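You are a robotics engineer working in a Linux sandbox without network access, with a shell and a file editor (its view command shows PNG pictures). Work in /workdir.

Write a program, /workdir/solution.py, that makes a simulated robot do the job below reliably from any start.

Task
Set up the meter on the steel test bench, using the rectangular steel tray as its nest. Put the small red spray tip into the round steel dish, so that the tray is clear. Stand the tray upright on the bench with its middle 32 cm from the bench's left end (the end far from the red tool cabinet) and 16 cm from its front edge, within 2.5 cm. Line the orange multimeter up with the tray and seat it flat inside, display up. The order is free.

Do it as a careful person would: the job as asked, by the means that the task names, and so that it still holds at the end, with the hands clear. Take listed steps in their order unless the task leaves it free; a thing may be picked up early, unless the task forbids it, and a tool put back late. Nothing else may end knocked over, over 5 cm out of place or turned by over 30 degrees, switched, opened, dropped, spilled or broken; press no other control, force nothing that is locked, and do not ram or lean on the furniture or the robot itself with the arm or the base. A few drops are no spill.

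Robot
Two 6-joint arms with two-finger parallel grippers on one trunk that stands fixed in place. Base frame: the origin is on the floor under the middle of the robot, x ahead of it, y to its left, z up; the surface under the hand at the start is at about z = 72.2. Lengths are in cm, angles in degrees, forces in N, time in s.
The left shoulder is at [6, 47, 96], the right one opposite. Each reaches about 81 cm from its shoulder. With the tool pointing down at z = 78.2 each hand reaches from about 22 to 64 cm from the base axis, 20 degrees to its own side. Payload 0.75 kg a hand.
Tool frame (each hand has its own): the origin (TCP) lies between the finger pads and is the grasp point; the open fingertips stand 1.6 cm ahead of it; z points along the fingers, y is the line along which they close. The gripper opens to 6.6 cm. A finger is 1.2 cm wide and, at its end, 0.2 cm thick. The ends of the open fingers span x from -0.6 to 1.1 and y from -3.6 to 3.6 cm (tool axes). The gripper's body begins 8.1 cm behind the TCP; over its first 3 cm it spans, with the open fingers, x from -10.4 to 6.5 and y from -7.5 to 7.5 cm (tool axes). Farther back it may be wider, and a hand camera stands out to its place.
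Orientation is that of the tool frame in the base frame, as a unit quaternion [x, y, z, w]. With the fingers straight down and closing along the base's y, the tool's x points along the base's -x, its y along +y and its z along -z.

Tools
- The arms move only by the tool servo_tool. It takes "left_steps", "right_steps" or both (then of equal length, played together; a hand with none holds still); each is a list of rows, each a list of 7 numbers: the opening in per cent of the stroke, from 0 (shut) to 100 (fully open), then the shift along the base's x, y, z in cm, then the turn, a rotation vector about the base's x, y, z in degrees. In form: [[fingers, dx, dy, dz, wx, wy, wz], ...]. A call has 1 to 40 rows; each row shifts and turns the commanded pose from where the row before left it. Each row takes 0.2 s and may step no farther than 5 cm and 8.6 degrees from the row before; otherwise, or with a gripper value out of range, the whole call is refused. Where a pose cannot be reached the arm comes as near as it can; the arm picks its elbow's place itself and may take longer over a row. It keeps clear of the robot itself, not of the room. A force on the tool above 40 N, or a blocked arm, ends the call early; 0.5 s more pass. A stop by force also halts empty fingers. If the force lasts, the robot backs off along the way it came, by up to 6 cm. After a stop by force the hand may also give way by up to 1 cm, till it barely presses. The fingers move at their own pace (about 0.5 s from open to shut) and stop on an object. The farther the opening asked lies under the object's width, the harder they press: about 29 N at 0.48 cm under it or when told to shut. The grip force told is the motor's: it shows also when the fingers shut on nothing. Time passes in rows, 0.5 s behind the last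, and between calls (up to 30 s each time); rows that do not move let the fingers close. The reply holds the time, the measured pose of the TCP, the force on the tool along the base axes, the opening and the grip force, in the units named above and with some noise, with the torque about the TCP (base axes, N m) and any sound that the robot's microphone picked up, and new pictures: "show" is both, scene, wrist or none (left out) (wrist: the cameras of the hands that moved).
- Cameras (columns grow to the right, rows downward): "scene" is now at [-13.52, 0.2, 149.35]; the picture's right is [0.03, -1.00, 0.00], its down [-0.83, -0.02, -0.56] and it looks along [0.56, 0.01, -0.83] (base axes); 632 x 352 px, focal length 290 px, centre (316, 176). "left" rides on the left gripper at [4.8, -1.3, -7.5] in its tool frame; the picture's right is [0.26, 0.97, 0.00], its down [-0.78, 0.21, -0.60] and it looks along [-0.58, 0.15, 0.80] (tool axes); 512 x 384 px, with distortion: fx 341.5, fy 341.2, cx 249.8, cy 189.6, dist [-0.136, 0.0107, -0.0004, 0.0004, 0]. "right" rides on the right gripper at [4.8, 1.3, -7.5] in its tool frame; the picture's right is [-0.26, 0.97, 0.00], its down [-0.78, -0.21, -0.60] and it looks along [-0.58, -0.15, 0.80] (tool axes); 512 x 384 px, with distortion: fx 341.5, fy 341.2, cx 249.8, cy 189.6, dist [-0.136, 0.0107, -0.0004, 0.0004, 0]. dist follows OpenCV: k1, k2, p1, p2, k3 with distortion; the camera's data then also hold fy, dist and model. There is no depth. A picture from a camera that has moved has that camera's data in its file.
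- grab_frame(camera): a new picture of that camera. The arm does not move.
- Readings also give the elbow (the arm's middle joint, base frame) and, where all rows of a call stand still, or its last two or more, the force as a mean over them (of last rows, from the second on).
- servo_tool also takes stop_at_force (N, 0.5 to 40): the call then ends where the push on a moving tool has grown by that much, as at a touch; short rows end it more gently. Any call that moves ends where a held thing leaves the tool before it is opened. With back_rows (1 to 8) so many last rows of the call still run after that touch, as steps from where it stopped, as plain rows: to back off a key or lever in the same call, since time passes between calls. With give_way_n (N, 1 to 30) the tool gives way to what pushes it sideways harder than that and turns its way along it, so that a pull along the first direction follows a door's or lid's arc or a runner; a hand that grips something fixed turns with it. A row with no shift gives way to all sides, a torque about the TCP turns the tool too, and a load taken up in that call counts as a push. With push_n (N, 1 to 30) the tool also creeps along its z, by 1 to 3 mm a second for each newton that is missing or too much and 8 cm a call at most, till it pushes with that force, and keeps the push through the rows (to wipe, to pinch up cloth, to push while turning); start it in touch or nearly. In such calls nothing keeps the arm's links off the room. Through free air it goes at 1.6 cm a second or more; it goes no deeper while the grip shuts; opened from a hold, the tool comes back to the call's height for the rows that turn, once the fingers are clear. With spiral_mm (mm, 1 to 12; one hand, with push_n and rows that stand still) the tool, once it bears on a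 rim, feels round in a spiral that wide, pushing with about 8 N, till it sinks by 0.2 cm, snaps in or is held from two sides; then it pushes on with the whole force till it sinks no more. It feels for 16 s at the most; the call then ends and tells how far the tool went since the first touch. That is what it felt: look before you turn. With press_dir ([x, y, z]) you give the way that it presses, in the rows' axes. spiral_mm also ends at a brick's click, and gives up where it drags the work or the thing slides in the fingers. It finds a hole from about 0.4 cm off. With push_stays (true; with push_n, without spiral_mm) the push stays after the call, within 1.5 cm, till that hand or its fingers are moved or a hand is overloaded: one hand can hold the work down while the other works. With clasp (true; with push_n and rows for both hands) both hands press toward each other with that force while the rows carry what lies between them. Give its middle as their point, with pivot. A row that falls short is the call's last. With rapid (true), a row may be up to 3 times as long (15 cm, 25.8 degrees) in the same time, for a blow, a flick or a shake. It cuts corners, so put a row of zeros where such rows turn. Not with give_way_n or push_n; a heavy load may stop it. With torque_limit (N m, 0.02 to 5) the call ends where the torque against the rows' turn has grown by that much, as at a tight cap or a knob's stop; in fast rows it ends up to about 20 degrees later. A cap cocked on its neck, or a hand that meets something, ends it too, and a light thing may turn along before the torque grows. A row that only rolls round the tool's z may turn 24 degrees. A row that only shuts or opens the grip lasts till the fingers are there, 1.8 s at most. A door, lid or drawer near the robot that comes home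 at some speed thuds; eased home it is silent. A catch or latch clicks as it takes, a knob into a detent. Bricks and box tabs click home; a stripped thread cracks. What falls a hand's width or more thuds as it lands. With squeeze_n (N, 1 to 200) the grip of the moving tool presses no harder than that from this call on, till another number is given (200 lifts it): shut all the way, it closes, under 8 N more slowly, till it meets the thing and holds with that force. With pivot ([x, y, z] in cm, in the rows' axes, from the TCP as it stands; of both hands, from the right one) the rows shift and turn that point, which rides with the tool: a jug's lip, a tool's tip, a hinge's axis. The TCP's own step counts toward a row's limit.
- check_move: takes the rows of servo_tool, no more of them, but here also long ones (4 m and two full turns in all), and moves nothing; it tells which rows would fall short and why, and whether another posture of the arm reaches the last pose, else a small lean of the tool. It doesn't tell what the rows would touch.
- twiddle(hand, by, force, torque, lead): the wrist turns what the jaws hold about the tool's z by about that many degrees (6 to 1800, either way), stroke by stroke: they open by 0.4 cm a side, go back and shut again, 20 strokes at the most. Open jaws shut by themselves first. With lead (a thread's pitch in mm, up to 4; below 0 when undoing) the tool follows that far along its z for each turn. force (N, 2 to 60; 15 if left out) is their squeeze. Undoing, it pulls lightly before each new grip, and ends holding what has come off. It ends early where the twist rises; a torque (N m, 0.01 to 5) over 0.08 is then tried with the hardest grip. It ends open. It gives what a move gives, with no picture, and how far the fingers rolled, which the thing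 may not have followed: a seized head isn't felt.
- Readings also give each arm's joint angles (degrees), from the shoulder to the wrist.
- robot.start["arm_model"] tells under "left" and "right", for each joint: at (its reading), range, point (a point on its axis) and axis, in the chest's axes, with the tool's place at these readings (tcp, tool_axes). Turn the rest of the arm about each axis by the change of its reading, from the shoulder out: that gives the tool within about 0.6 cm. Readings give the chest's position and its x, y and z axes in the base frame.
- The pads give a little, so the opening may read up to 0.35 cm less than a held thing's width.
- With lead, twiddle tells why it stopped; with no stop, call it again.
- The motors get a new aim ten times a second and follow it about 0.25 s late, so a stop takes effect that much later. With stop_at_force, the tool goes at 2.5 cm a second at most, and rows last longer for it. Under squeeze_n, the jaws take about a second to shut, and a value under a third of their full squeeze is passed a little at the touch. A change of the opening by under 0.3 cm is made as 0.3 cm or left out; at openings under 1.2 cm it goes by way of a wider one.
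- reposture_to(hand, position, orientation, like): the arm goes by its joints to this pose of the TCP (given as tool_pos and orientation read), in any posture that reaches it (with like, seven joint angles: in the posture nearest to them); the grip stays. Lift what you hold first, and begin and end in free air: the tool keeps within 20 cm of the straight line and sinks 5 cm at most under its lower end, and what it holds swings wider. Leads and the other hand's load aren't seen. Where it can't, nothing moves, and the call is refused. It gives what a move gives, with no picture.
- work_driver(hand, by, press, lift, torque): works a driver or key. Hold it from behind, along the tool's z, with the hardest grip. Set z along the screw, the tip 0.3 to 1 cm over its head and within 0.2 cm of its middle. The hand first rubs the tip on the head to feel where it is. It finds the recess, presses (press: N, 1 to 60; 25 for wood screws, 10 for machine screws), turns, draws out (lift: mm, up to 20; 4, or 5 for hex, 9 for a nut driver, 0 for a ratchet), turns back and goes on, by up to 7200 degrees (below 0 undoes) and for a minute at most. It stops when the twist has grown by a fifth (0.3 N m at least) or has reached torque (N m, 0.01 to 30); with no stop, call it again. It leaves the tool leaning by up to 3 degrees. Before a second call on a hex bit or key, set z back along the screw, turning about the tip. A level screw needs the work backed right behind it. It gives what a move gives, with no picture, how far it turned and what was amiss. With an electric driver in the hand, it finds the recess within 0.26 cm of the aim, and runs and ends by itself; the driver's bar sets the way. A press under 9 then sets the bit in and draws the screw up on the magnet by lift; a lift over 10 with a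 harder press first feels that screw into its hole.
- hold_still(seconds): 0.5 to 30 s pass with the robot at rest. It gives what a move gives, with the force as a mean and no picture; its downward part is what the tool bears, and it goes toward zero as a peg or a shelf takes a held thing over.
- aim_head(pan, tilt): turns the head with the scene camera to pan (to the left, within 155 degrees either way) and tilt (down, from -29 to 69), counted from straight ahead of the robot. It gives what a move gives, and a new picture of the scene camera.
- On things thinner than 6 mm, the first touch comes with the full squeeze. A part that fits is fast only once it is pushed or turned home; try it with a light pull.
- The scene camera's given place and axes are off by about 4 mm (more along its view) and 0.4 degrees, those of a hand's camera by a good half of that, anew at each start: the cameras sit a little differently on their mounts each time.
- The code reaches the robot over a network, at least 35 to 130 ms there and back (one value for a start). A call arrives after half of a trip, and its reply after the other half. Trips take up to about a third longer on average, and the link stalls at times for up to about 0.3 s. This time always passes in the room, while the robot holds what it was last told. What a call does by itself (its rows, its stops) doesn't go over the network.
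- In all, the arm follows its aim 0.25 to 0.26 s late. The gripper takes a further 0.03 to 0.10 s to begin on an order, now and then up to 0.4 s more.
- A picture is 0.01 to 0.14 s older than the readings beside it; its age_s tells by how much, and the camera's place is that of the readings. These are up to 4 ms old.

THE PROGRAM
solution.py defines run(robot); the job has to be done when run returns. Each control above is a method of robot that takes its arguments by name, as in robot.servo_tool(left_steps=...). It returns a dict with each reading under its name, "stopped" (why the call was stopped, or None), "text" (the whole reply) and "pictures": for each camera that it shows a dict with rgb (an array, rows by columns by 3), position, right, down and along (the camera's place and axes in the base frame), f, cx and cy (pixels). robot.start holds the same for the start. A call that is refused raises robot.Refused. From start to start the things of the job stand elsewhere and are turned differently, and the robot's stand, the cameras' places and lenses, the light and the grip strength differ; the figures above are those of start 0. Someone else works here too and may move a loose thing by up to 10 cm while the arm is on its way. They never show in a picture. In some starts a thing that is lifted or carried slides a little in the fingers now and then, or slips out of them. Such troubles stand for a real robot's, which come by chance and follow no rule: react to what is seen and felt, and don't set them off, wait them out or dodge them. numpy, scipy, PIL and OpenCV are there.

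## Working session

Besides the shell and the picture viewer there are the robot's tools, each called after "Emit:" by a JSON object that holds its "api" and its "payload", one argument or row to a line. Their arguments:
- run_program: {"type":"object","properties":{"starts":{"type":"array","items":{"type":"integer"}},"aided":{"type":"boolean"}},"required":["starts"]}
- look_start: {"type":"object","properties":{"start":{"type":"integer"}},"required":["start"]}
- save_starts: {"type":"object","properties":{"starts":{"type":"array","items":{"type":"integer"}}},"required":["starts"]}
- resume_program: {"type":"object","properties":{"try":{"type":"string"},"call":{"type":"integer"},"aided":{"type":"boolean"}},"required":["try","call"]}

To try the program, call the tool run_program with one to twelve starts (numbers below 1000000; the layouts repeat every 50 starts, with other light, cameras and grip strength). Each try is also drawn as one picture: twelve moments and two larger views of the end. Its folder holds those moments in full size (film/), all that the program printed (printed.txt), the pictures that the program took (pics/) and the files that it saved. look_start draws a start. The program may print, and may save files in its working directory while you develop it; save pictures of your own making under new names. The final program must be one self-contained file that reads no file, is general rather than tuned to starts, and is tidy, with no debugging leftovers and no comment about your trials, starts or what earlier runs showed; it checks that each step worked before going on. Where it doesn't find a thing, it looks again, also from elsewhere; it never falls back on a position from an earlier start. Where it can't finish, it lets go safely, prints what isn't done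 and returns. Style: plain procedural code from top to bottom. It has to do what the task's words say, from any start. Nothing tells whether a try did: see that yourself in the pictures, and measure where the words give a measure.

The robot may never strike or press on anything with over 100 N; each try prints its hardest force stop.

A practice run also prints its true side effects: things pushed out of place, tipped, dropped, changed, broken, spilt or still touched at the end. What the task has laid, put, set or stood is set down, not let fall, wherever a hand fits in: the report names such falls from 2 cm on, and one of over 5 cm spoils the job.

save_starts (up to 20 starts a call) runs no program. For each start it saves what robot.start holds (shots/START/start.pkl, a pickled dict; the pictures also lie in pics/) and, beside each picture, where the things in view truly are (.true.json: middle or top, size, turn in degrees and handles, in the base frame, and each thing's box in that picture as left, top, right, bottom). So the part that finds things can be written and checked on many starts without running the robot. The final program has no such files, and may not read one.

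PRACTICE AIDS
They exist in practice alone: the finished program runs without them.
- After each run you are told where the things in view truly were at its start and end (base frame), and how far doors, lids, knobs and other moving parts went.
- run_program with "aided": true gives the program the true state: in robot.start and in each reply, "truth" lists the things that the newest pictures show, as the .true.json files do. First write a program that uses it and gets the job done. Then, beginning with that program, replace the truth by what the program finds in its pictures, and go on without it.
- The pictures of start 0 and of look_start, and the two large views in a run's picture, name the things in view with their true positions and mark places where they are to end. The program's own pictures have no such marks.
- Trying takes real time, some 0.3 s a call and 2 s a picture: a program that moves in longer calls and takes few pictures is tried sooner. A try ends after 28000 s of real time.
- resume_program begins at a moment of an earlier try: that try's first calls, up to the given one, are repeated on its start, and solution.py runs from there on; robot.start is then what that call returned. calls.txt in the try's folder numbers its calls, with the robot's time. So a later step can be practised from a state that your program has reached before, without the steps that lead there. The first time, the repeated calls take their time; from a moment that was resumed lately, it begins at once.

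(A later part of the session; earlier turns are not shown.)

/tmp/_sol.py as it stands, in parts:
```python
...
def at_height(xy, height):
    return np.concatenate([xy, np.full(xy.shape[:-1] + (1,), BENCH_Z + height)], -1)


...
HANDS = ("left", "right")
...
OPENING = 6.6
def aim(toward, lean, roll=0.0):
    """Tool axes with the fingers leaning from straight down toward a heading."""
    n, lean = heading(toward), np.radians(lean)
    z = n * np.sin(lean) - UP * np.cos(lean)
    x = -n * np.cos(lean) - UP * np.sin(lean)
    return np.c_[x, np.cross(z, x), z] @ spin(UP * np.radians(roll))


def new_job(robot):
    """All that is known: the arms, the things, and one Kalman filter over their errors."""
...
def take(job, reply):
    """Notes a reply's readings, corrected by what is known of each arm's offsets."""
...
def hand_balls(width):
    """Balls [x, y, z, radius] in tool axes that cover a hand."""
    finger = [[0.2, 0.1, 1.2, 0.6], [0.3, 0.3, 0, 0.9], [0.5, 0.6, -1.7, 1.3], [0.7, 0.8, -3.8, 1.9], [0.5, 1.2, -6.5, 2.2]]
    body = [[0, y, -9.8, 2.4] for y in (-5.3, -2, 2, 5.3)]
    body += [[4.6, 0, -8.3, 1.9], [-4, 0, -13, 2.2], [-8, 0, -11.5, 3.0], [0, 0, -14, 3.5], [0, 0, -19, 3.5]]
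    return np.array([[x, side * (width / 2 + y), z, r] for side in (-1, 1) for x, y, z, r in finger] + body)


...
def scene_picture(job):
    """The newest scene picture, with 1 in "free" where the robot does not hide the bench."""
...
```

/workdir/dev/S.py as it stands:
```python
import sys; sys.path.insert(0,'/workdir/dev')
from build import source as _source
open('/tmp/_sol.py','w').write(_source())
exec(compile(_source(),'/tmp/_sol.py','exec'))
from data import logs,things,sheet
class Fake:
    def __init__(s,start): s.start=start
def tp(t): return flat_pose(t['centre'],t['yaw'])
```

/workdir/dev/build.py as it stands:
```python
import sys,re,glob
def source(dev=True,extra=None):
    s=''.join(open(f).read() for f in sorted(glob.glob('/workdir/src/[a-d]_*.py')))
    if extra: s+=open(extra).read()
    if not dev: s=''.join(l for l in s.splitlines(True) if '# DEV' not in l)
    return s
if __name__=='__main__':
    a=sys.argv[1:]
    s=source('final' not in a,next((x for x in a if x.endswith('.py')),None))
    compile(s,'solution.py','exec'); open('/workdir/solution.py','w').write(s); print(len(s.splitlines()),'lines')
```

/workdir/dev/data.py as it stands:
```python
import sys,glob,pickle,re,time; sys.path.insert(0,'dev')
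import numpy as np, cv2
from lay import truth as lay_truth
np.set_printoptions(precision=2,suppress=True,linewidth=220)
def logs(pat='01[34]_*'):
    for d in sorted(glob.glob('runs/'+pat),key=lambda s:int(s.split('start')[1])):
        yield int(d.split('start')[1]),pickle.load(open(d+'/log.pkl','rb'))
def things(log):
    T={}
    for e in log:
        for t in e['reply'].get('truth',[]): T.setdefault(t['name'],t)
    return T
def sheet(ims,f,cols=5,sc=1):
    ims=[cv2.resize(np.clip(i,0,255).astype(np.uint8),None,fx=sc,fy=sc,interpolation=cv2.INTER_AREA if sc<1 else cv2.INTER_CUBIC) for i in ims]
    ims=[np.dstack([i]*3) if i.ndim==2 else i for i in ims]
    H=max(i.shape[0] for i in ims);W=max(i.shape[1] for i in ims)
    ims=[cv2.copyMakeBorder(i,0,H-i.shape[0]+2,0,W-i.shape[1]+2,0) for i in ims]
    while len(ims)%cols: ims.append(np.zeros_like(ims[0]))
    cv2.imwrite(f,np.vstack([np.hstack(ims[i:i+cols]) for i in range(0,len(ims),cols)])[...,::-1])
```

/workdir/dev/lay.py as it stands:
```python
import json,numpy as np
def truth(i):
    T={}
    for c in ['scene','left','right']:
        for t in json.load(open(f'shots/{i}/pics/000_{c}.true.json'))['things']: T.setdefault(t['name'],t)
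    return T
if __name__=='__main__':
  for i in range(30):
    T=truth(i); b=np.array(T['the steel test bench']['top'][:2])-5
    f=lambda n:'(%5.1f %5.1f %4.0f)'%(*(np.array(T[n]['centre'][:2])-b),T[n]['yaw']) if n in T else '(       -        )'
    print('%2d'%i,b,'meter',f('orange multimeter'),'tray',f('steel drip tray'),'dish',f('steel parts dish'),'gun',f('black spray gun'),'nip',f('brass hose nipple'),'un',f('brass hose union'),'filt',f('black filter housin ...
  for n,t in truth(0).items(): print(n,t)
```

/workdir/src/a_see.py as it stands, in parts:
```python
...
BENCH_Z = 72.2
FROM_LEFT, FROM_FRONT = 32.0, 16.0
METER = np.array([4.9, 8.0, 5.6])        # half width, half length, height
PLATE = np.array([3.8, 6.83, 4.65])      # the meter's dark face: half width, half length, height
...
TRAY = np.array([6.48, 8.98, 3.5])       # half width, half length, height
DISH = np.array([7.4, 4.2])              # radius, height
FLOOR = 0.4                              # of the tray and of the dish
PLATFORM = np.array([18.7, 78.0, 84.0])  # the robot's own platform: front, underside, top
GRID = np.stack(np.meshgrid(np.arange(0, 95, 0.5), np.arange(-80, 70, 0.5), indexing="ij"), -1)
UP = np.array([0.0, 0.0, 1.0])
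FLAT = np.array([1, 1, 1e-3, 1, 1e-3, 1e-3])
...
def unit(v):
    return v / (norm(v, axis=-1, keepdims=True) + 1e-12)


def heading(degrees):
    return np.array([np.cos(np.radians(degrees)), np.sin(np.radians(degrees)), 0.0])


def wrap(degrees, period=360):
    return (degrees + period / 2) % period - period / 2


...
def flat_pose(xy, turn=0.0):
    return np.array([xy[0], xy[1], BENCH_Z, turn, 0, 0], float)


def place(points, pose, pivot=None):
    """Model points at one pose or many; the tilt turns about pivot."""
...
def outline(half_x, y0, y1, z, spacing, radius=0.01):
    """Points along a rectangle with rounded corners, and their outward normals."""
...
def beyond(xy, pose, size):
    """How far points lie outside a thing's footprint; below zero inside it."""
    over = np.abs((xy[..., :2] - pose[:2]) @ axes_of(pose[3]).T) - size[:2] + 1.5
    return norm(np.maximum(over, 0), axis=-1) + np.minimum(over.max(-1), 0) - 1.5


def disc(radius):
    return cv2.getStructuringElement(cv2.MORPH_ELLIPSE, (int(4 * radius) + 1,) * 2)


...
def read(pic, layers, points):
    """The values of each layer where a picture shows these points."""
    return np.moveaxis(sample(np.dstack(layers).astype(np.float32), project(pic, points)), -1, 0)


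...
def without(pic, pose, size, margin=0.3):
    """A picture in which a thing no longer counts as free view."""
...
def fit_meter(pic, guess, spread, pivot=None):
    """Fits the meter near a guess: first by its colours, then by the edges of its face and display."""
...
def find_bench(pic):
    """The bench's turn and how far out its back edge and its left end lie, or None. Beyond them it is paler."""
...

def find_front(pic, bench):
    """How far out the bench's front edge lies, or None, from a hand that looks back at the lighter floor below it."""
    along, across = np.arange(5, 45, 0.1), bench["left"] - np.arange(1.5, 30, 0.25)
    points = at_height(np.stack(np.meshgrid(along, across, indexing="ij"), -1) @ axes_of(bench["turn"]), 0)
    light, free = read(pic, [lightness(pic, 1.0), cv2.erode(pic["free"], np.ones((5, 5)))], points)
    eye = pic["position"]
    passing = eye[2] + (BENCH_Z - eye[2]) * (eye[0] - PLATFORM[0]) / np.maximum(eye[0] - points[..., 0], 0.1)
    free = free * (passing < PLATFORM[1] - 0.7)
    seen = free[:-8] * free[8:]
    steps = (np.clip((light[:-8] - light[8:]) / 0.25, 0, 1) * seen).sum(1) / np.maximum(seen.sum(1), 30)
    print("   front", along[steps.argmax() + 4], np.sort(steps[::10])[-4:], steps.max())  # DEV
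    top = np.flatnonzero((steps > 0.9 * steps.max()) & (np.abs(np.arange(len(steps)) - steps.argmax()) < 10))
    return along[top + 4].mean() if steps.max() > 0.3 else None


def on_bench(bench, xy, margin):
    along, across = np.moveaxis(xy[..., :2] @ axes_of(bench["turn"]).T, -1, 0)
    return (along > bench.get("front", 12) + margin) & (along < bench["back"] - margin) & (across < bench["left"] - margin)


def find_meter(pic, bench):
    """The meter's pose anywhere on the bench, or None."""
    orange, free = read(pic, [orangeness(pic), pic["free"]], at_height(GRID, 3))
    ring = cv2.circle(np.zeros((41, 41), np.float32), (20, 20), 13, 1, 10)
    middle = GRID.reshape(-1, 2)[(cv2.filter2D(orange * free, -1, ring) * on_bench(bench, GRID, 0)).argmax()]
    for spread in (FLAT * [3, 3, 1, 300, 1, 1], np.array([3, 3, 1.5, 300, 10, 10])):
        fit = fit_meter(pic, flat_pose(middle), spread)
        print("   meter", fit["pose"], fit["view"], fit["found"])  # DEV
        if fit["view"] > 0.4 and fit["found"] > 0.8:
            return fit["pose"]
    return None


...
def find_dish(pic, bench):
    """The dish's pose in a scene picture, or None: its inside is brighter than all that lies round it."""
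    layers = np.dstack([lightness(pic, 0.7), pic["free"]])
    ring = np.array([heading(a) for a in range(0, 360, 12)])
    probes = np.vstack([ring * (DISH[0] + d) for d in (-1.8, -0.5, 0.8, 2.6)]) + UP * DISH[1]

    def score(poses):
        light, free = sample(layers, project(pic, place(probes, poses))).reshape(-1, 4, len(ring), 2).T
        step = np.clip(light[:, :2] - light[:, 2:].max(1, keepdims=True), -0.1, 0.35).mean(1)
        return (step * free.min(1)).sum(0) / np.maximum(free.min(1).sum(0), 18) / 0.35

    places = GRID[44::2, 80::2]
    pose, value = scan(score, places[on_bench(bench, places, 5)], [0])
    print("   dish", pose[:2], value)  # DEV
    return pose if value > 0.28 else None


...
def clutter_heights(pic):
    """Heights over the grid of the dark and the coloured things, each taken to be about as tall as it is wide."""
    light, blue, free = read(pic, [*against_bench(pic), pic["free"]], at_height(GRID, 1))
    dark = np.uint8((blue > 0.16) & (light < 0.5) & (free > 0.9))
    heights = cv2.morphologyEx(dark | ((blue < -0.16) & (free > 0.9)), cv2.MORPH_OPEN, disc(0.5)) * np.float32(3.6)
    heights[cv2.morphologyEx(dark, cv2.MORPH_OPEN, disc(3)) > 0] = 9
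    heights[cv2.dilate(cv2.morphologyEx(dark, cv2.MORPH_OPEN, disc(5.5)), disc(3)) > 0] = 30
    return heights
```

View /workdir/viz/a.png

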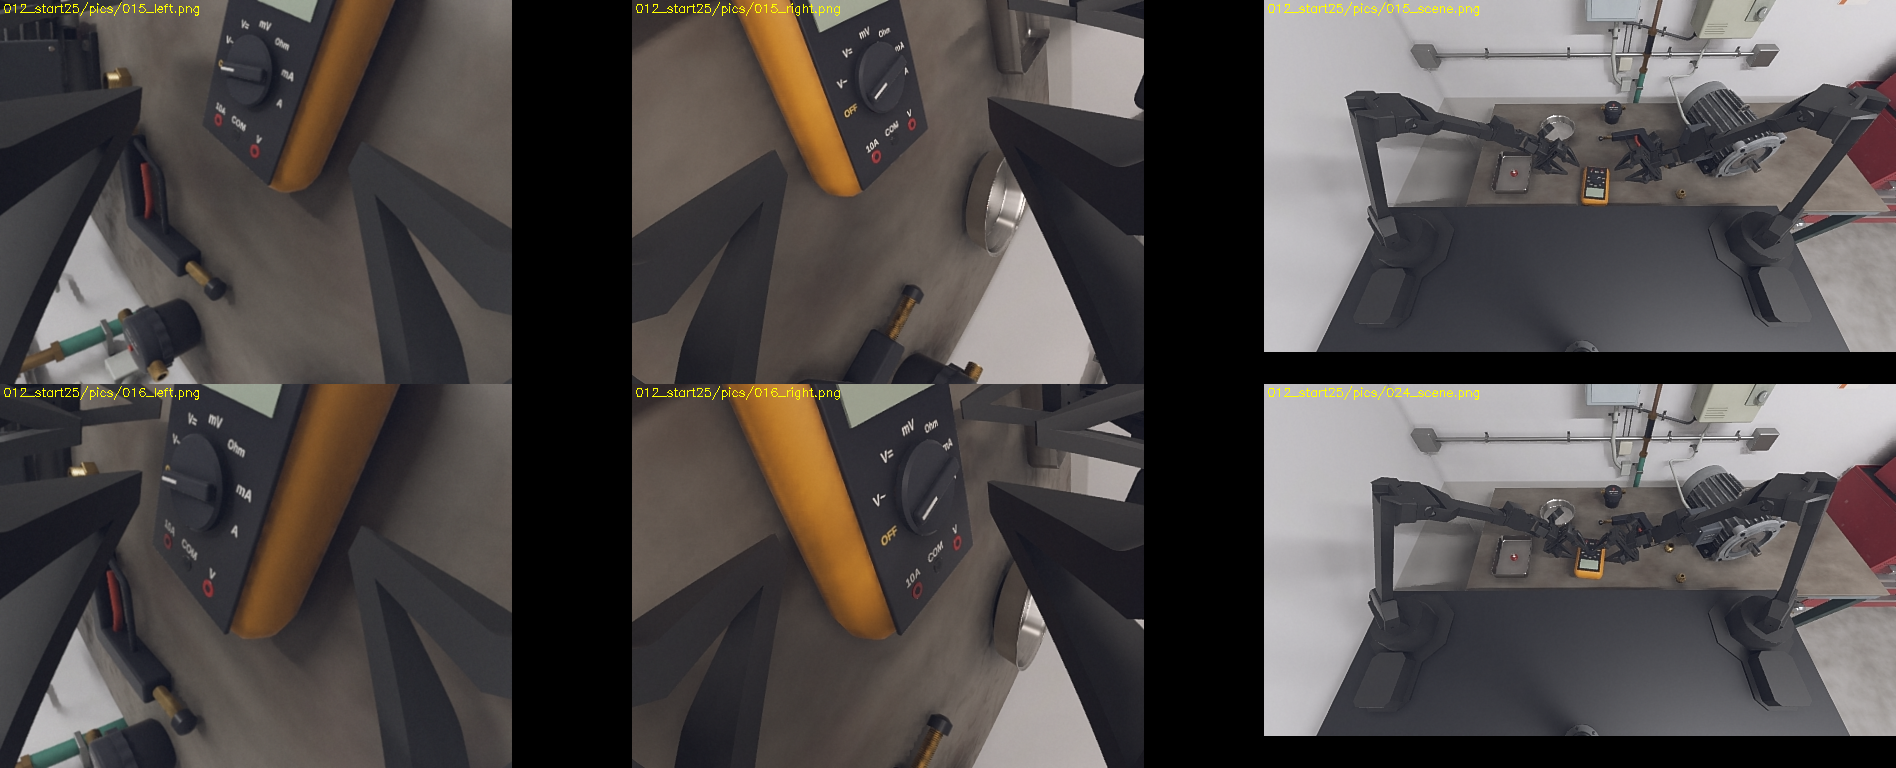

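```bash
cd /workdir; cp -r src src_v0; python3 - <<'EOF'
import re
s=open('src/a_see.py').read()
s=s.replace('''FROM_LEFT, FROM_FRONT = 32.0, 16.0
''','''BENCH_DEPTH = 57.5                       # the robot's platform hides the front edge, so it is reckoned from the back
FROM_LEFT, FROM_FRONT = 32.0, 16.0
''')
s=s.replace('''DISH = np.array([7.4, 4.2])              # radius, height
''','''DISH = np.array([7.4, 7.4, 4.2])
''')
s=s.replace("DISH[1]","DISH[2]")
s=s.replace('''    return np.array([np.cos(np.radians(degrees)), np.sin(np.radians(degrees)), 0.0])
''','''    angle = np.radians(degrees)
    return np.stack([np.cos(angle), np.sin(angle), 0 * angle], -1)


def bearing(v):
    return np.degrees(np.arctan2(v[..., 1], v[..., 0]))
''')
a=s.index('def find_front'); b=s.index('def on_bench')
s=s[:a]+s[b:]
s=s.replace('''    return (along > bench.get("front", 12) + margin) & (along < bench["back"] - margin) & (across < bench["left"] - margin)
''','''    return (np.abs(bench["back"] - BENCH_DEPTH / 2 - along) < BENCH_DEPTH / 2 - margin) & (across < bench["left"] - margin)
''')
s=s.replace('''    for spread in (FLAT * [3, 3, 1, 300, 1, 1], np.array([3, 3, 1.5, 300, 10, 10])):
        fit = fit_meter(pic, flat_pose(middle), spread)
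        print("   meter", fit["pose"], fit["view"], fit["found"])  # DEV
        if fit["view"] > 0.4 and fit["found"] > 0.8:
            return fit["pose"]
    return None
''','''    for spread in (FLAT * [3, 3, 1, 45, 1, 1], np.array([3, 3, 1.5, 45, 10, 10])):
        fits = [fit_meter(pic, flat_pose(middle, turn), spread) for turn in range(0, 360, 60)]
        fit = max(fits, key=lambda fit: fit["found"] * fit["view"] ** 0.5)
        print("   meter", fit["pose"], fit["view"], fit["found"])  # DEV
        if fit["view"] > 0.4 and fit["found"] > 0.8:
            return fit["pose"]
    return None
''')
s=s.replace('''    ring = np.array([heading(a) for a in range(0, 360, 12)])
''','''    ring = heading(np.arange(0, 360, 12))
''')
s=s.replace("disc(3)) > 0] = 9","disc(3.5)) > 0] = 9")
open('src/a_see.py','w').write(s)
EOF
cat > src/c_plan.py <<'EOF'


# ---------------------------------------------------------------- planning

UPPER_ARM, FOREARM, HAND = 30.6, 30.0, 20.0
LEVELS = np.array([-0.6, 3.6, 4.3, 5.7, 9.0, 11.8, 30.0])
SIZES = {"meter": METER, "tray": TRAY, "dish": DISH}
CLASP_HEIGHT = {"meter": 3.1, "tray": 2.4}
SIDE = {"left": 1, "right": -1}
FINGERTIP = {hand: np.array([0.2, SIDE[hand] * OPENING / 2, 1.6]) for hand in HANDS}  # the lower one in a clasp
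PINCH = np.array([0.2, 0, 1.15])
SLIDE, OVER_RIM = 0.6, 4.3  # heights at which things are carried


def ramp(value, easy, limit):
    """A cost: 0 while a value is easy, 1 at its limit, and more beyond."""
    return np.maximum((value - easy) / (limit - easy), 0) ** 2


def room(job, **instead):
    """How far each place on the grid lies from whatever is at least as tall as each of the levels."""
    meter, tray, dish, tip = ({**job, **instead}[name] for name in ("meter", "tray", "dish", "tip"))
    heights = job["clutter"].copy()
    if tip is not None:
        heights[norm(GRID - tip, axis=-1) < 1.2] = LEVELS[1]
    if tray is not None:
        heights[np.abs(beyond(GRID, tray, TRAY) + 0.1) < 0.3] = LEVELS[1]
    if dish is not None:
        heights[np.abs(norm(GRID - dish[:2], axis=-1) - DISH[0] + 0.3) < 0.5] = LEVELS[2]
    if meter is not None:
        heights[beyond(GRID, meter, METER) < 0] = LEVELS[3]
    heights[GRID[..., 0] < PLATFORM[0]] = LEVELS[5]
    return np.dstack([cv2.distanceTransform(np.uint8(heights < level - 0.01), cv2.DIST_L2, 5) / 2 for level in LEVELS])


def clearance(space, points):
    cells = np.clip(np.round((points[..., :2] - GRID[0, 0]) * 2).astype(int), 0, np.array(GRID.shape[:2]) - 1)
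    above = np.float32(np.maximum(points[..., 2:] - BENCH_Z - LEVELS, 0))
    return np.sqrt((space[cells[..., 0], cells[..., 1]] ** 2 + above ** 2).min(-1))


def hand_cost(job, hand, p, tool, space, width=OPENING):
    """How near poses bring an arm to its reach, to its joints' limits, to a straight wrist, or to other things."""
    x, y, z = np.moveaxis(tool, -1, 0)
    out = p - HAND * z - job[hand]["points"][1]
    far, level, ahead = norm(out, axis=-1), norm(out[..., :2], axis=-1), unit(out * [1, 1, 0])
    dip = np.arccos(np.clip((far ** 2 + FOREARM ** 2 - UPPER_ARM ** 2) / (2 * far * FOREARM), -1, 1))
    dip = (dip - np.arctan2(out[..., 2], level))[..., None]
    forearm = ahead * np.cos(dip) - UP * np.sin(dip)
    hinge = unit(np.cross(forearm, z))
    twist, bend, roll = (np.degrees(np.arccos(np.clip((a * b).sum(-1), -1, 1)))
                         for a, b in ((hinge, np.cross(UP, ahead)), (forearm, z), (hinge, y)))
    balls = hand_balls(width)
    gaps = clearance(space, p[..., None, :] + balls[:, :3] @ np.swapaxes(tool, -1, -2)) - balls[:, 3]
    return (ramp(far, 51, 58) + ramp(level, 25, 14) + ramp(bend, 32, 13) + ramp(bend, 100, 122) + ramp(twist, 110, 160)
            + ramp(roll, 120, 165) + ramp(gaps, 0.5 + 0.6 * balls[:, 3], 0.15 * balls[:, 3]).max(-1))


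def thing_cost(name, poses, space):
    """How near a carried thing comes to others."""
    size = SIZES[name]
    return ramp(clearance(space, place(outline(size[0], -size[1], size[1], 0, 2.0, 1.5)[0], poses)).min(-1), 1.8, 0.4)


def plan_view(job, hand, target):
    """A pose from which a hand's camera has a point in the middle of its picture."""
    toward = bearing(target - job[hand]["points"][1])
    options = np.array([(turn, lean) for turn in (0, -20, 20, -40, 40) for lean in (0, 10, 20)])
    tools = np.array([aim(toward + turn, lean) for turn, lean in options])
    places = target - tools @ [-12.6, 2.5 * SIDE[hand], 16.5]
    k = (hand_cost(job, hand, places, tools, room(job)) + np.abs(options) @ [0.002, 0.005]).argmin()
    return places[k], tools[k]


def clasp_pose(name, poses, face, hand, toward, gap=0.0, lift=0.0):
    """A hand's pose with its lower fingertip at a thing's face; the left hand pushes along that face's normal."""
    inward = SIDE[hand] * heading(poses[..., 3] + 90 * face)
    point = UP * CLASP_HEIGHT[name] - SIDE[hand] * heading(90 * face) * SIZES[name][face % 2]
    corner = 0.56 * np.abs(np.cross(inward, heading(toward))[..., 2:])
    tool = aim(toward, 52, -90 * SIDE[hand])
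    return place(point[None], poses)[..., 0, :] - inward * (gap + corner) + UP * lift - tool @ FINGERTIP[hand], tool


def plan_clasp(job, name, paths, faces, costs, space, end_skew):
    """The best of many paths [waypoint, path, pose] for a thing held between both hands, with the face they take
    and the heading that each keeps on the way. None if none can be done."""
    best = None
    for face in faces:
        total, headings = costs.copy(), {}
        for hand in HANDS:
            inward = paths[..., 3] + 90 * face + 90 * (1 - SIDE[hand])
            choices, values = inward[0, 0] + np.arange(-36, 36.1, 4), []
            for toward in choices:
                skew = np.abs(wrap(toward - inward))
                value = ramp(skew.max(0), 15, 42) + ramp(skew[-1], *end_skew)
                value += hand_cost(job, hand, *clasp_pose(name, paths[0, 0], face, hand, toward, 1.3), space) / 2
                some = value + total < 4
                value[some] += hand_cost(job, hand, *clasp_pose(name, paths[:, some], face, hand, toward), space).max(0)
                values.append(value)
            total += np.min(values, axis=0)
            headings[hand] = choices[np.argmin(values, axis=0)]
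        k = total.argmin()
        if total[k] < (best["cost"] if best else 4):
            best = {"name": name, "face": face, "path": paths[:, k], "cost": total[k], "effort": total[k] - costs[k],
                    "toward": {hand: headings[hand][k] for hand in HANDS}}
    return best


def aligned(pose, other):
    """The other pose, with the heading of its two that lies nearer to this one's."""
    return flat_pose(other, pose[3] + wrap(other[3] - pose[3], 180))


def raised(pose, height):
    return pose * [1, 1, 0, 1, 0, 0] + np.r_[0, 0, BENCH_Z + height, 0, 0, 0]


def plan_seat(job, tray):
    """The clasp by which the meter is turned where it lies, lifted, and carried into a tray that stands at this pose."""
    meter, end = job["meter"], aligned(job["meter"], tray)
    turned = flat_pose(meter, end[3])
    path = np.vstack([meter, np.linspace(raised(meter, SLIDE), raised(turned, SLIDE), 3),
                      np.linspace(raised(turned, OVER_RIM), raised(end, OVER_RIM), 5), raised(end, 1.4)])
    cost = thing_cost("meter", path[2:4], room(job, meter=None, tray=tray)).max()
    return plan_clasp(job, "meter", path[:, None], (0, 2), np.array([cost]), room(job, meter=None, tray=tray), (3, 22))


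def staging_costs(job, poses):
    """How hard the meter would be to seat from these poses, once the tray is in its place."""
    goal, space = job["goal"], room(job, meter=None, tray=job["goal"])
    skew = wrap(poses[:, 3] - goal[3], 180)
    poses = np.c_[poses[:, :3], goal[3] + skew, poses[:, 4:]]
    cost = thing_cost("meter", poses, space) + 2 * ramp(np.abs(skew), 5, 42)
    for hand in HANDS:
        cost += hand_cost(job, hand, *clasp_pose("meter", poses, 2, hand, goal[3] + 90 * (1 + SIDE[hand]), 1.0), space)
    return 0.8 * np.tanh(cost / 1.5) + np.abs(skew) / 70 + norm(poses[:, :2] - job["stage"], axis=1) / 40


def plan_staging(job, **instead):
    """The clasp that slides and turns the meter to where it is best seated from."""
    meter, space = job["meter"], room(job, meter=None, **instead)
    ends = np.array([flat_pose(job["stage"] + [x, y], meter[3] + turn)
                     for x in np.arange(-8, 8.1, 2) for y in np.arange(-8, 4.1, 2) for turn in np.arange(-70, 71, 7)])
    paths = np.linspace(np.tile(meter, (len(ends), 1)), raised(ends, SLIDE), 5)
    costs = staging_costs(job, ends)
    better = costs < staging_costs(job, meter[None]) - 0.1
    costs += thing_cost("meter", paths[1:], space).max(0)
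    better &= costs < 4
    return plan_clasp(job, "meter", paths[:, better], range(4), costs[better], space, (15, 45)) if better.any() else None
EOF
cat > dev/w3.py <<'EOF'
from S import *
import io,contextlib
from lay import truth
def setup(log):
    T=things(log); job=new_job(Fake(log[0]['reply'])); take(job,log[2]['reply'])
    pic=scene_picture(job)
    job['meter'],job['tray'],job['dish']=(tp(T[n]) for n in ('orange multimeter','steel drip tray','steel parts dish'))
    p2=without(without(without(pic,job['meter'],METER,1.5),job['tray'],TRAY,1.5),job['dish'],DISH,1)
    job['clutter']=clutter_heights(p2); job['bench']=find_bench(pic)
    job['goal']=flat_pose(np.array(T['the steel test bench']['top'][:2])-5,90); job['tip']=job['tray'][:2].copy()
    job['stage']=np.array([max(job['goal'][0]-6,31),job['goal'][1]-19])
    return job
def solve(job,verbose=True):
    out=[]
    for n in range(5):
        t0=time.process_time()
        s=plan_seat(job,job['goal'])
        if s and s['cost']<1.2: out.append('seat %.2f %s'%(s['cost'],[round(wrap(v)) for v in s['toward'].values()])); return out,True
        p=plan_staging(job)
        if not p:
            out.append('NONE (seat %s)'%(s and round(s['cost'],2))); return out,False
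        job['meter']=raised(p['path'][-1],0)
        out.append('f%d e%.2f %s ->%s %.1fs'%(p['face']%2,p['effort'],[round(wrap(v)) for v in p['toward'].values()],np.r_[job['meter'][:2],job['meter'][3]%180].round(),time.process_time()-t0))
    return out,False
if __name__=='__main__':
  for i,log in logs():
    job=setup(log); print(i,job['goal'][:2],np.r_[job['meter'][:2],job['meter'][3]%180],*solve(job)[0],sep=' | ')
EOF
python3 dev/w3.py
```

```text
0 | [32. 10.] | [27.4 -6.4  5. ] | f1 e0.11 [-101, 87] ->[ 31.  -9. 157.] 0.5s | f1 e0.32 [-117, 83] ->[ 31.  -9. 150.] 0.4s | f1 e1.27 [-112, 88] ->[ 31.  -9. 143.] 0.3s | NONE (seat None)
1 | [47.  5.] | [ 38. -13.  77.] | seat 0.92 [-87, 85]
2 | [32. 10.] | [28.1 -8.9 38. ] | NONE (seat None)
3 | [37. 10.] | [ 38.1 -18.4 153. ] | f1 e1.14 [-89, 83] ->[ 31.  -9. 160.] 0.4s | f1 e0.21 [-118, 82] ->[ 31.  -9. 153.] 0.4s | f1 e0.77 [-113, 83] ->[ 31.  -9. 146.] 0.3s | NONE (seat None)
4 | [37.  5.] | [ 31.6 -19.6 150. ] | f1 e1.05 [-96, 84] ->[ 31. -14. 150.] 0.3s | f1 e1.45 [-108, 88] ->[ 31. -14. 143.] 0.3s | NONE (seat None)
6 | [32.  5.] | [ 31.6 -20.8 144. ] | NONE (seat None)
7 | [37. 15.] | [30.4 -3.6 16. ] | f1 e0.18 [-86, 98] ->[31. -4. 23.] 0.4s | f1 e0.50 [-87, 105] ->[31. -4. 30.] 0.4s | f1 e1.36 [-88, 112] ->[31. -4. 37.] 0.3s | NONE (seat None)
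9 | [42.  5.] | [ 33.7 -18.1 127. ] | f0 e1.14 [-89, 107] ->[ 36. -16.  92.] 0.4s | seat 0.43 [-92, 88]
13 | [37. 10.] | [ 31.  -12.3  78. ] | seat 0.40 [-94, 94]
17 | [32.  5.] | [ 28.2 -13.2   4. ] | f1 e0.09 [-102, 86] ->[ 31. -14. 156.] 0.5s | f1 e0.46 [-106, 86] ->[ 31. -14. 149.] 0.3s | f1 e1.81 [-109, 91] ->[ 31. -14. 142.] 0.3s | NONE (seat None)
19 | [37.  5.] | [ 32.7 -17.3  16. ] | f1 e0.15 [-98, 90] ->[ 31. -14. 161.] 0.4s | f1 e0.15 [-101, 83] ->[ 31. -14. 154.] 0.4s | f1 e0.70 [-104, 84] ->[ 31. -14. 147.] 0.4s | NONE (seat None)
20 | [37.  5.] | [30.7 -9.9 92. ] | f0 e0.00 [-100, 92] ->[ 31. -14.  92.] 0.3s | seat 0.63 [-96, 92]
22 | [37. 15.] | [31.6 -9.9 47. ] | f0 e0.95 [-109, 83] ->[31. -6. 89.] 0.4s | seat 0.49 [-91, 89]
26 | [37.  5.] | [ 33.2 -18.1   3. ] | f1 e0.04 [-99, 81] ->[ 33. -14. 155.] 0.5s | f1 e0.35 [-103, 81] ->[ 33. -14. 148.] 0.4s | f1 e1.09 [-106, 78] ->[ 33. -14. 141.] 0.4s | f0 e2.01 [-51, 125] ->[ 31. -14. 113.] 0.4s | seat 0.81 [-95, 93]
```

```bash
cd /workdir; python3 - <<'EOF'
s=open('src/c_plan.py').read()
a=s.index('def plan_view')
s=s[:a]+'''def plan_view(job, hand, target):
    """The cost of a pose from which a hand's camera has a point in the middle of its picture, and that pose."""
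    toward = bearing(target - job[hand]["points"][1])
    options = np.array([(turn, lean) for turn in (0, -20, 20, -40, 40) for lean in (0, 10, 20)])
    tools = np.array([aim(toward + turn, lean) for turn, lean in options])
    places = target - tools @ [-12.6, 2.5 * SIDE[hand], 16.5]
    costs = hand_cost(job, hand, places, tools, room(job)) + np.abs(options) @ [0.002, 0.005]
    return costs.min(), (places[costs.argmin()], tools[costs.argmin()])


def aligned(pose, other):
    """The other pose, with that of its two headings which lies nearer to this one's."""
    return flat_pose(other, pose[3] + wrap(other[3] - pose[3], 180))


def raised(pose, height):
    return pose * [1, 1, 0, 1, 0, 0] + np.r_[0, 0, BENCH_Z + height, 0, 0, 0]


def clasp_pose(name, poses, face, hand, stance, gap=0.0, lift=0.0):
    """A hand's pose with its lower fingertip at a thing's face; the left hand pushes along that face's normal."""
    inward = SIDE[hand] * heading(poses[..., 3] + 90 * face)
    point = UP * CLASP_HEIGHT[name] - SIDE[hand] * heading(90 * face) * SIZES[name][face % 2]
    corner = 0.56 * np.abs(np.cross(inward, heading(stance[0]))[..., 2:])
    tool = aim(*stance, -90 * SIDE[hand])
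    return place(point[None], poses)[..., 0, :] - inward * (gap + corner) + UP * lift - tool @ FINGERTIP[hand], tool


def plan_clasp(job, name, paths, faces, costs, space, end_skew=(20, 50)):
    """The best of many paths [waypoint, path, pose] for a thing held between both hands, with the face they take
    and the heading and lean that each keeps on the way. None if none can be done."""
    best = {"cost": np.inf}
    for face in faces:
        efforts, stances = [], {}
        for hand in HANDS:
            inward = paths[..., 3] + 90 * face + 90 * (1 - SIDE[hand])
            leans = (52, 38) if face % 2 else (52,)
            options = np.array([(inward[0, 0] + skew, lean) for skew in range(-40, 41, 5) for lean in leans])
            values = []
            for stance in options:
                skew = np.abs(wrap(stance[0] - inward))
                value = np.maximum(ramp(skew.max(0), 15, 50), ramp(skew[-1], *end_skew))
                value += hand_cost(job, hand, *clasp_pose(name, paths[0, 0], face, hand, stance, 1.0), space) / 2
                some = value < 1.5
                value[some] += hand_cost(job, hand, *clasp_pose(name, paths[:, some], face, hand, stance), space).max(0) / 2
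                values.append(value)
            efforts.append(np.min(values, axis=0))
            stances[hand] = options[np.argmin(values, axis=0)]
        effort = np.max(efforts, axis=0)
        total = np.where(effort < 1.5, costs + 0.3 * (np.sum(efforts, axis=0) + effort ** 2), np.inf)
        k = total.argmin()
        if total[k] < best["cost"]:
            best = {"name": name, "face": face, "end": paths[-1, k], "cost": total[k], "effort": effort[k],
                    **{hand: stances[hand][k] for hand in HANDS}}
    return best if "name" in best else None


def plan_seat(job, tray, **instead):
    """The clasp by which the meter is turned where it lies, lifted, and carried into a tray that stands at this pose."""
    meter, end = job["meter"], aligned(job["meter"], tray)
    turned = flat_pose(meter, end[3])
    path = np.vstack([meter, np.linspace(raised(meter, SLIDE), raised(turned, SLIDE), 3),
                      np.linspace(raised(turned, OVER_RIM), raised(end, OVER_RIM), 5), raised(end, 1.4)])
    space = room(job, **{"meter": None, "tip": None, "tray": tray, **instead})
    if thing_cost("meter", path[2:4], space).max() > max(1, thing_cost("meter", meter, space)):
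        return None
    return plan_clasp(job, "meter", path[:, None], (0, 2), np.zeros(1), space, (3, 20))


def staging_place(job):
    return np.array([max(job["goal"][0] - 6, PLATFORM[0] + 12), job["goal"][1] - 19])


def staging_costs(job, poses):
    """How far poses of the meter are from those it can be seated from, once the tray is in its place."""
    goal, space = job["goal"], room(job, meter=None, tip=None, tray=job["goal"])
    skew = wrap(poses[:, 3] - goal[3], 180)
    poses = flat_pose([0, 0], goal[3]) + poses * [1, 1, 0, 0, 0, 0]
    cost = thing_cost("meter", poses, space)
    for hand in HANDS:
        stance = goal[3] + 90 * (1 + SIDE[hand]), 52
        cost += hand_cost(job, hand, *clasp_pose("meter", poses, 2, hand, stance, 1.0), space)
    return np.tanh(cost) + np.abs(skew) / 35 + norm(poses[:, :2] - staging_place(job), axis=1) / 25


def plan_staging(job, **instead):
    """The clasp that slides and turns the meter toward where it is best seated from, or None."""
    meter, space = job["meter"], room(job, meter=None, **instead)
    skew = wrap(job["goal"][3] - meter[3], 10)
    ends = np.array([flat_pose(staging_place(job) + [x, y], meter[3] + skew + turn)
                     for x in np.arange(-4, 6.1, 2) for y in np.arange(-8, 4.1, 2) for turn in np.arange(-70, 71, 10)])
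    paths = np.linspace(np.tile(meter, (len(ends), 1)), raised(ends, SLIDE), 5)
    costs, crowding = staging_costs(job, ends), thing_cost("meter", paths[1:], space).max(0)
    some = (costs < staging_costs(job, meter[None]) - 0.2) & (crowding < 1)
    if not some.any():
        return None
    return plan_clasp(job, "meter", paths[:, some], range(4), (costs + 0.5 * crowding)[some], space)


def wall_pose(pose, wall, along, turn, lean):
    """A hand's pose with its fingers astride one of the tray's walls."""
    point = heading(90 * wall) * TRAY[wall % 2] + heading(90 * wall + 90) * along + UP * 1.3
    tool = aim(pose[3] + 90 * wall + turn, lean)
    return place(point[None], pose)[0] - tool @ [0.2, 0, 1.6], tool


def plan_tray(job, end):
    """The hand and the grip on a wall by which the tray is best taken to this pose, or None."""
    grips = [(wall, along, turn, lean) for wall in range(4) for along in (0, -3, 3) for turn in (-90, 90) for lean in (0, 15, 30)]
    poses = [[wall_pose(pose, *grip) for grip in grips] for pose in np.linspace(job["tray"], end, 3)]
    places, tools = (np.array([[pose[k] for pose in row] for row in poses]) for k in (0, 1))
    awkward = np.array([0.2 * (wall % 2) + 0.04 * abs(along) + 0.005 * lean for wall, along, _, lean in grips])
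    start, way = room(job, tray=None), room(job, tray=None, tip=None)
    costs = np.array([np.maximum(hand_cost(job, hand, places[0], tools[0], start, 4),
                                 hand_cost(job, hand, places, tools, way, 4).max(0)) + awkward for hand in HANDS])
    hand, k = np.unravel_index(costs.argmin(), costs.shape)
    print("   plan_tray", HANDS[hand], grips[k], costs.min())  # DEV
    return (HANDS[hand], grips[k]) if costs.min() < 2 else None


def pinch_pose(xy, height, toward, lean, back=0.0):
    """A hand's pose with its fingertips at the disc of a tip that lies at this height, or drawn back from there."""
    tool = aim(toward, lean)
    return at_height(xy, height + 0.75) - tool @ (PINCH + UP * back), tool


def plan_pinch(job, hand, spots, height, leans, width, space):
    """For each lean, the cost, the spot and the heading of the best pinch at one of these spots."""
    options = [(spot, bearing(spot - job[hand]["points"][1][:2]) + turn) for spot in spots for turn in range(-105, 106, 15)]
    plans = []
    for lean in leans:
        places, tools = map(np.array, zip(*[pinch_pose(spot, height, toward, lean) for spot, toward in options]))
        costs = hand_cost(job, hand, places, tools, space, width)
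        costs += [0.05 * norm(spot - spots[0]) + 0.002 * abs(wrap(toward - options[7][1])) for spot, toward in options]
        plans.append((costs.min(), *options[costs.argmin()]))
    return plans


def dish_spots(job):
    return job["dish"][:2] + np.vstack([[0, 0], 2 * heading(np.arange(0, 360, 45))[:, :2]])


def plan_tip(job, height):
    """The hand, the opening, the lean, and the heading by which the tip is best picked up for the dish, or None."""
    space, leans, plans = room(job, tip=None), range(0, 46, 9), []
    for hand in HANDS:
        drops = plan_pinch(job, hand, dish_spots(job), FLOOR, leans, 4.0, space)
        for width in (5.4, 4.0):
            picks = plan_pinch(job, hand, [job["tip"]], height, leans, width, space)
            plans += [(pick[0] + drop[0] + 0.006 * lean + 0.2 * (5.4 - width), hand, width, lean, pick[2])
                      for pick, drop, lean in zip(picks, drops, leans)]
    print("   plan_tip", min(plans))  # DEV
    return min(plans)[1:] if min(plans)[0] < 4 else None
'''
open('src/c_plan.py','w').write(s)
s=open('dev/w3.py').read()
s=s.replace("s['cost']<1.2","s['effort']<0.7").replace("[round(wrap(v)) for v in s['toward'].values()]","st(s)").replace("[round(wrap(v)) for v in p['toward'].values()]","st(p)").replace("p['path'][-1]","p['end']").replace("(s['cost'],st","(s['effort'],st").replace("round(s['cost'],2)","round(s['effort'],2)")
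s=s.replace("def solve","def st(p): return ' '.join('%d/%d'%(wrap(p[h][0]),p[h][1]) for h in HANDS)\ndef solve")
s+='''    job['meter']=job['meter']; plan_tray(job,job['goal']); job['tray']=job['goal']; job['tip']=job['goal'][:2]; plan_tip(job,0.4)
'''
open('dev/w3.py','w').write(s)
EOF
python3 dev/w3.py
```

```text
0 | [32. 10.] | [27.4 -6.4  5. ] | f1 e0.37 -105/52 80/52 ->[ 33. -11. 140.] 0.6s | f0 e1.29 -80/52 115/52 ->[31. -9. 90.] 0.3s | seat 0.15 -95/52 95/52
   plan_tray left (0, 0, 90, 0) 0.05684239273621903
   plan_tip (np.float64(0.7590435760264903), 'left', 5.4, 27, np.float64(5.0869451949651605))
1 | [47.  5.] | [ 38. -13.  77.] | seat 0.42 -88/52 87/52
   plan_tray left (1, 3, 90, 0) 0.7134769952912141
   plan_tip (np.float64(1.729115420375534), 'left', 5.4, 36, np.float64(-90.68221981981216))
2 | [32. 10.] | [28.1 -8.9 38. ] | NONE (seat None)
   plan_tray left (0, 0, 90, 0) 0.05187170152897122
   plan_tip (np.float64(1.438742273630576), 'left', 5.4, 27, np.float64(5.094230485718093))
3 | [37. 10.] | [ 38.1 -18.4 153. ] | f1 e0.76 -82/52 98/38 ->[ 33. -11.  40.] 0.6s | f0 e0.68 -105/52 80/52 ->[31. -9. 90.] 0.4s | seat 0.15 -95/52 90/52
   plan_tray left (0, 0, 90, 0) 0.11546986194465729
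   plan_tip (np.float64(2.402580221569718), 'left', 5.4, 36, np.float64(-95.01664078965189))
4 | [37.  5.] | [ 31.6 -19.6 150. ] | f1 e0.56 -95/52 75/38 ->[ 33. -16. 140.] 0.4s | f1 e0.81 -100/52 75/38 ->[ 33. -14. 130.] 0.3s | f0 e0.74 -90/52 110/52 ->[ 31. -14.  90.] 0.3s | seat 0.17 -95/52 90/52
   plan_tray left (0, 0, -90, 0) 0.1845795173222789
   plan_tip (np.float64(1.0482369480979432), 'right', 5.4, 27, np.float64(74.191494739737))
6 | [32.  5.] | [ 31.6 -20.8 144. ] | f1 e0.89 -96/52 84/38 ->[ 33. -16. 140.] 0.3s | f1 e0.78 -105/52 80/38 ->[ 33. -14. 130.] 0.3s | f0 e0.75 -90/52 110/52 ->[ 31. -14.  90.] 0.3s | seat 0.17 -95/52 90/52
   plan_tray left (0, 0, -90, 0) 0.08762331419610397
   plan_tip (np.float64(2.7071161248354114), 'left', 5.4, 36, np.float64(-88.23919551844419))
7 | [37. 15.] | [30.4 -3.6 16. ] | f1 e0.33 -104/52 81/52 ->[ 33.  -6. 140.] 0.4s | f0 e1.00 -80/52 115/52 ->[31. -6. 90.] 0.3s | seat 0.08 -90/52 90/52
   plan_tray left (2, 0, -90, 0) 0.07427114548816531
   plan_tip (np.float64(1.6496996224250906), 'left', 5.4, 36, np.float64(-90.93488102207434))
9 | [42.  5.] | [ 33.7 -18.1 127. ] | seat 0.66 -93/52 97/52
   plan_tray left (0, 3, 90, 0) 0.20013103084792067
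   plan_tip (np.float64(1.1092866709879363), 'left', 5.4, 27, np.float64(-94.38281935866556))
13 | [37. 10.] | [ 31.  -12.3  78. ] | seat 0.07 -92/52 93/52
   plan_tray left (0, 0, 90, 0) 0.11504749031799712
   plan_tip (np.float64(0.986655821444532), 'left', 5.4, 27, np.float64(-95.04246582791961))
17 | [32.  5.] | [ 28.2 -13.2   4. ] | f1 e0.26 -106/52 79/38 ->[ 33. -14. 140.] 0.6s | f0 e1.50 -80/52 115/52 ->[ 31. -14.  90.] 0.3s | seat 0.17 -95/52 90/52
   plan_tray left (0, 0, -90, 0) 0.03926297537767085
   plan_tip (np.float64(0.21078993059838586), 'left', 5.4, 18, np.float64(-88.2207993421575))
19 | [37.  5.] | [ 32.7 -17.3  16. ] | f1 e0.83 -44/38 136/38 ->[ 37. -14.  80.] 0.5s | seat 0.16 -90/52 90/52
   plan_tray left (0, 0, 90, 0) 0.0719241765142109
   plan_tip (np.float64(2.0322586333637105), 'left', 5.4, 36, np.float64(-83.55478916357345))
20 | [37.  5.] | [30.7 -9.9 92. ] | f0 e0.00 -103/52 92/52 ->[ 31. -14.  90.] 0.2s | seat 0.17 -95/52 90/52
   plan_tray left (0, 0, 90, 0) 0.07658826431250391
   plan_tip (np.float64(1.4433830985164924), 'right', 5.4, 36, np.float64(89.18821442023653))
22 | [37. 15.] | [31.6 -9.9 47. ] | seat 0.62 -98/52 82/52
   plan_tray left (2, 0, -90, 0) 0.08744123200471526
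   plan_tip (np.float64(1.3994970613546707), 'left', 5.4, 27, np.float64(-105.90775248234907))
26 | [37.  5.] | [ 33.2 -18.1   3. ] | f1 e0.67 -52/38 128/38 ->[ 37. -16.  70.] 0.7s | seat 0.25 -90/52 90/52
   plan_tray left (0, 0, -90, 0) 0.11917811901440749
   plan_tip (np.float64(0.6975313605817649), 'right', 5.4, 27, np.float64(74.18664721787131))
```

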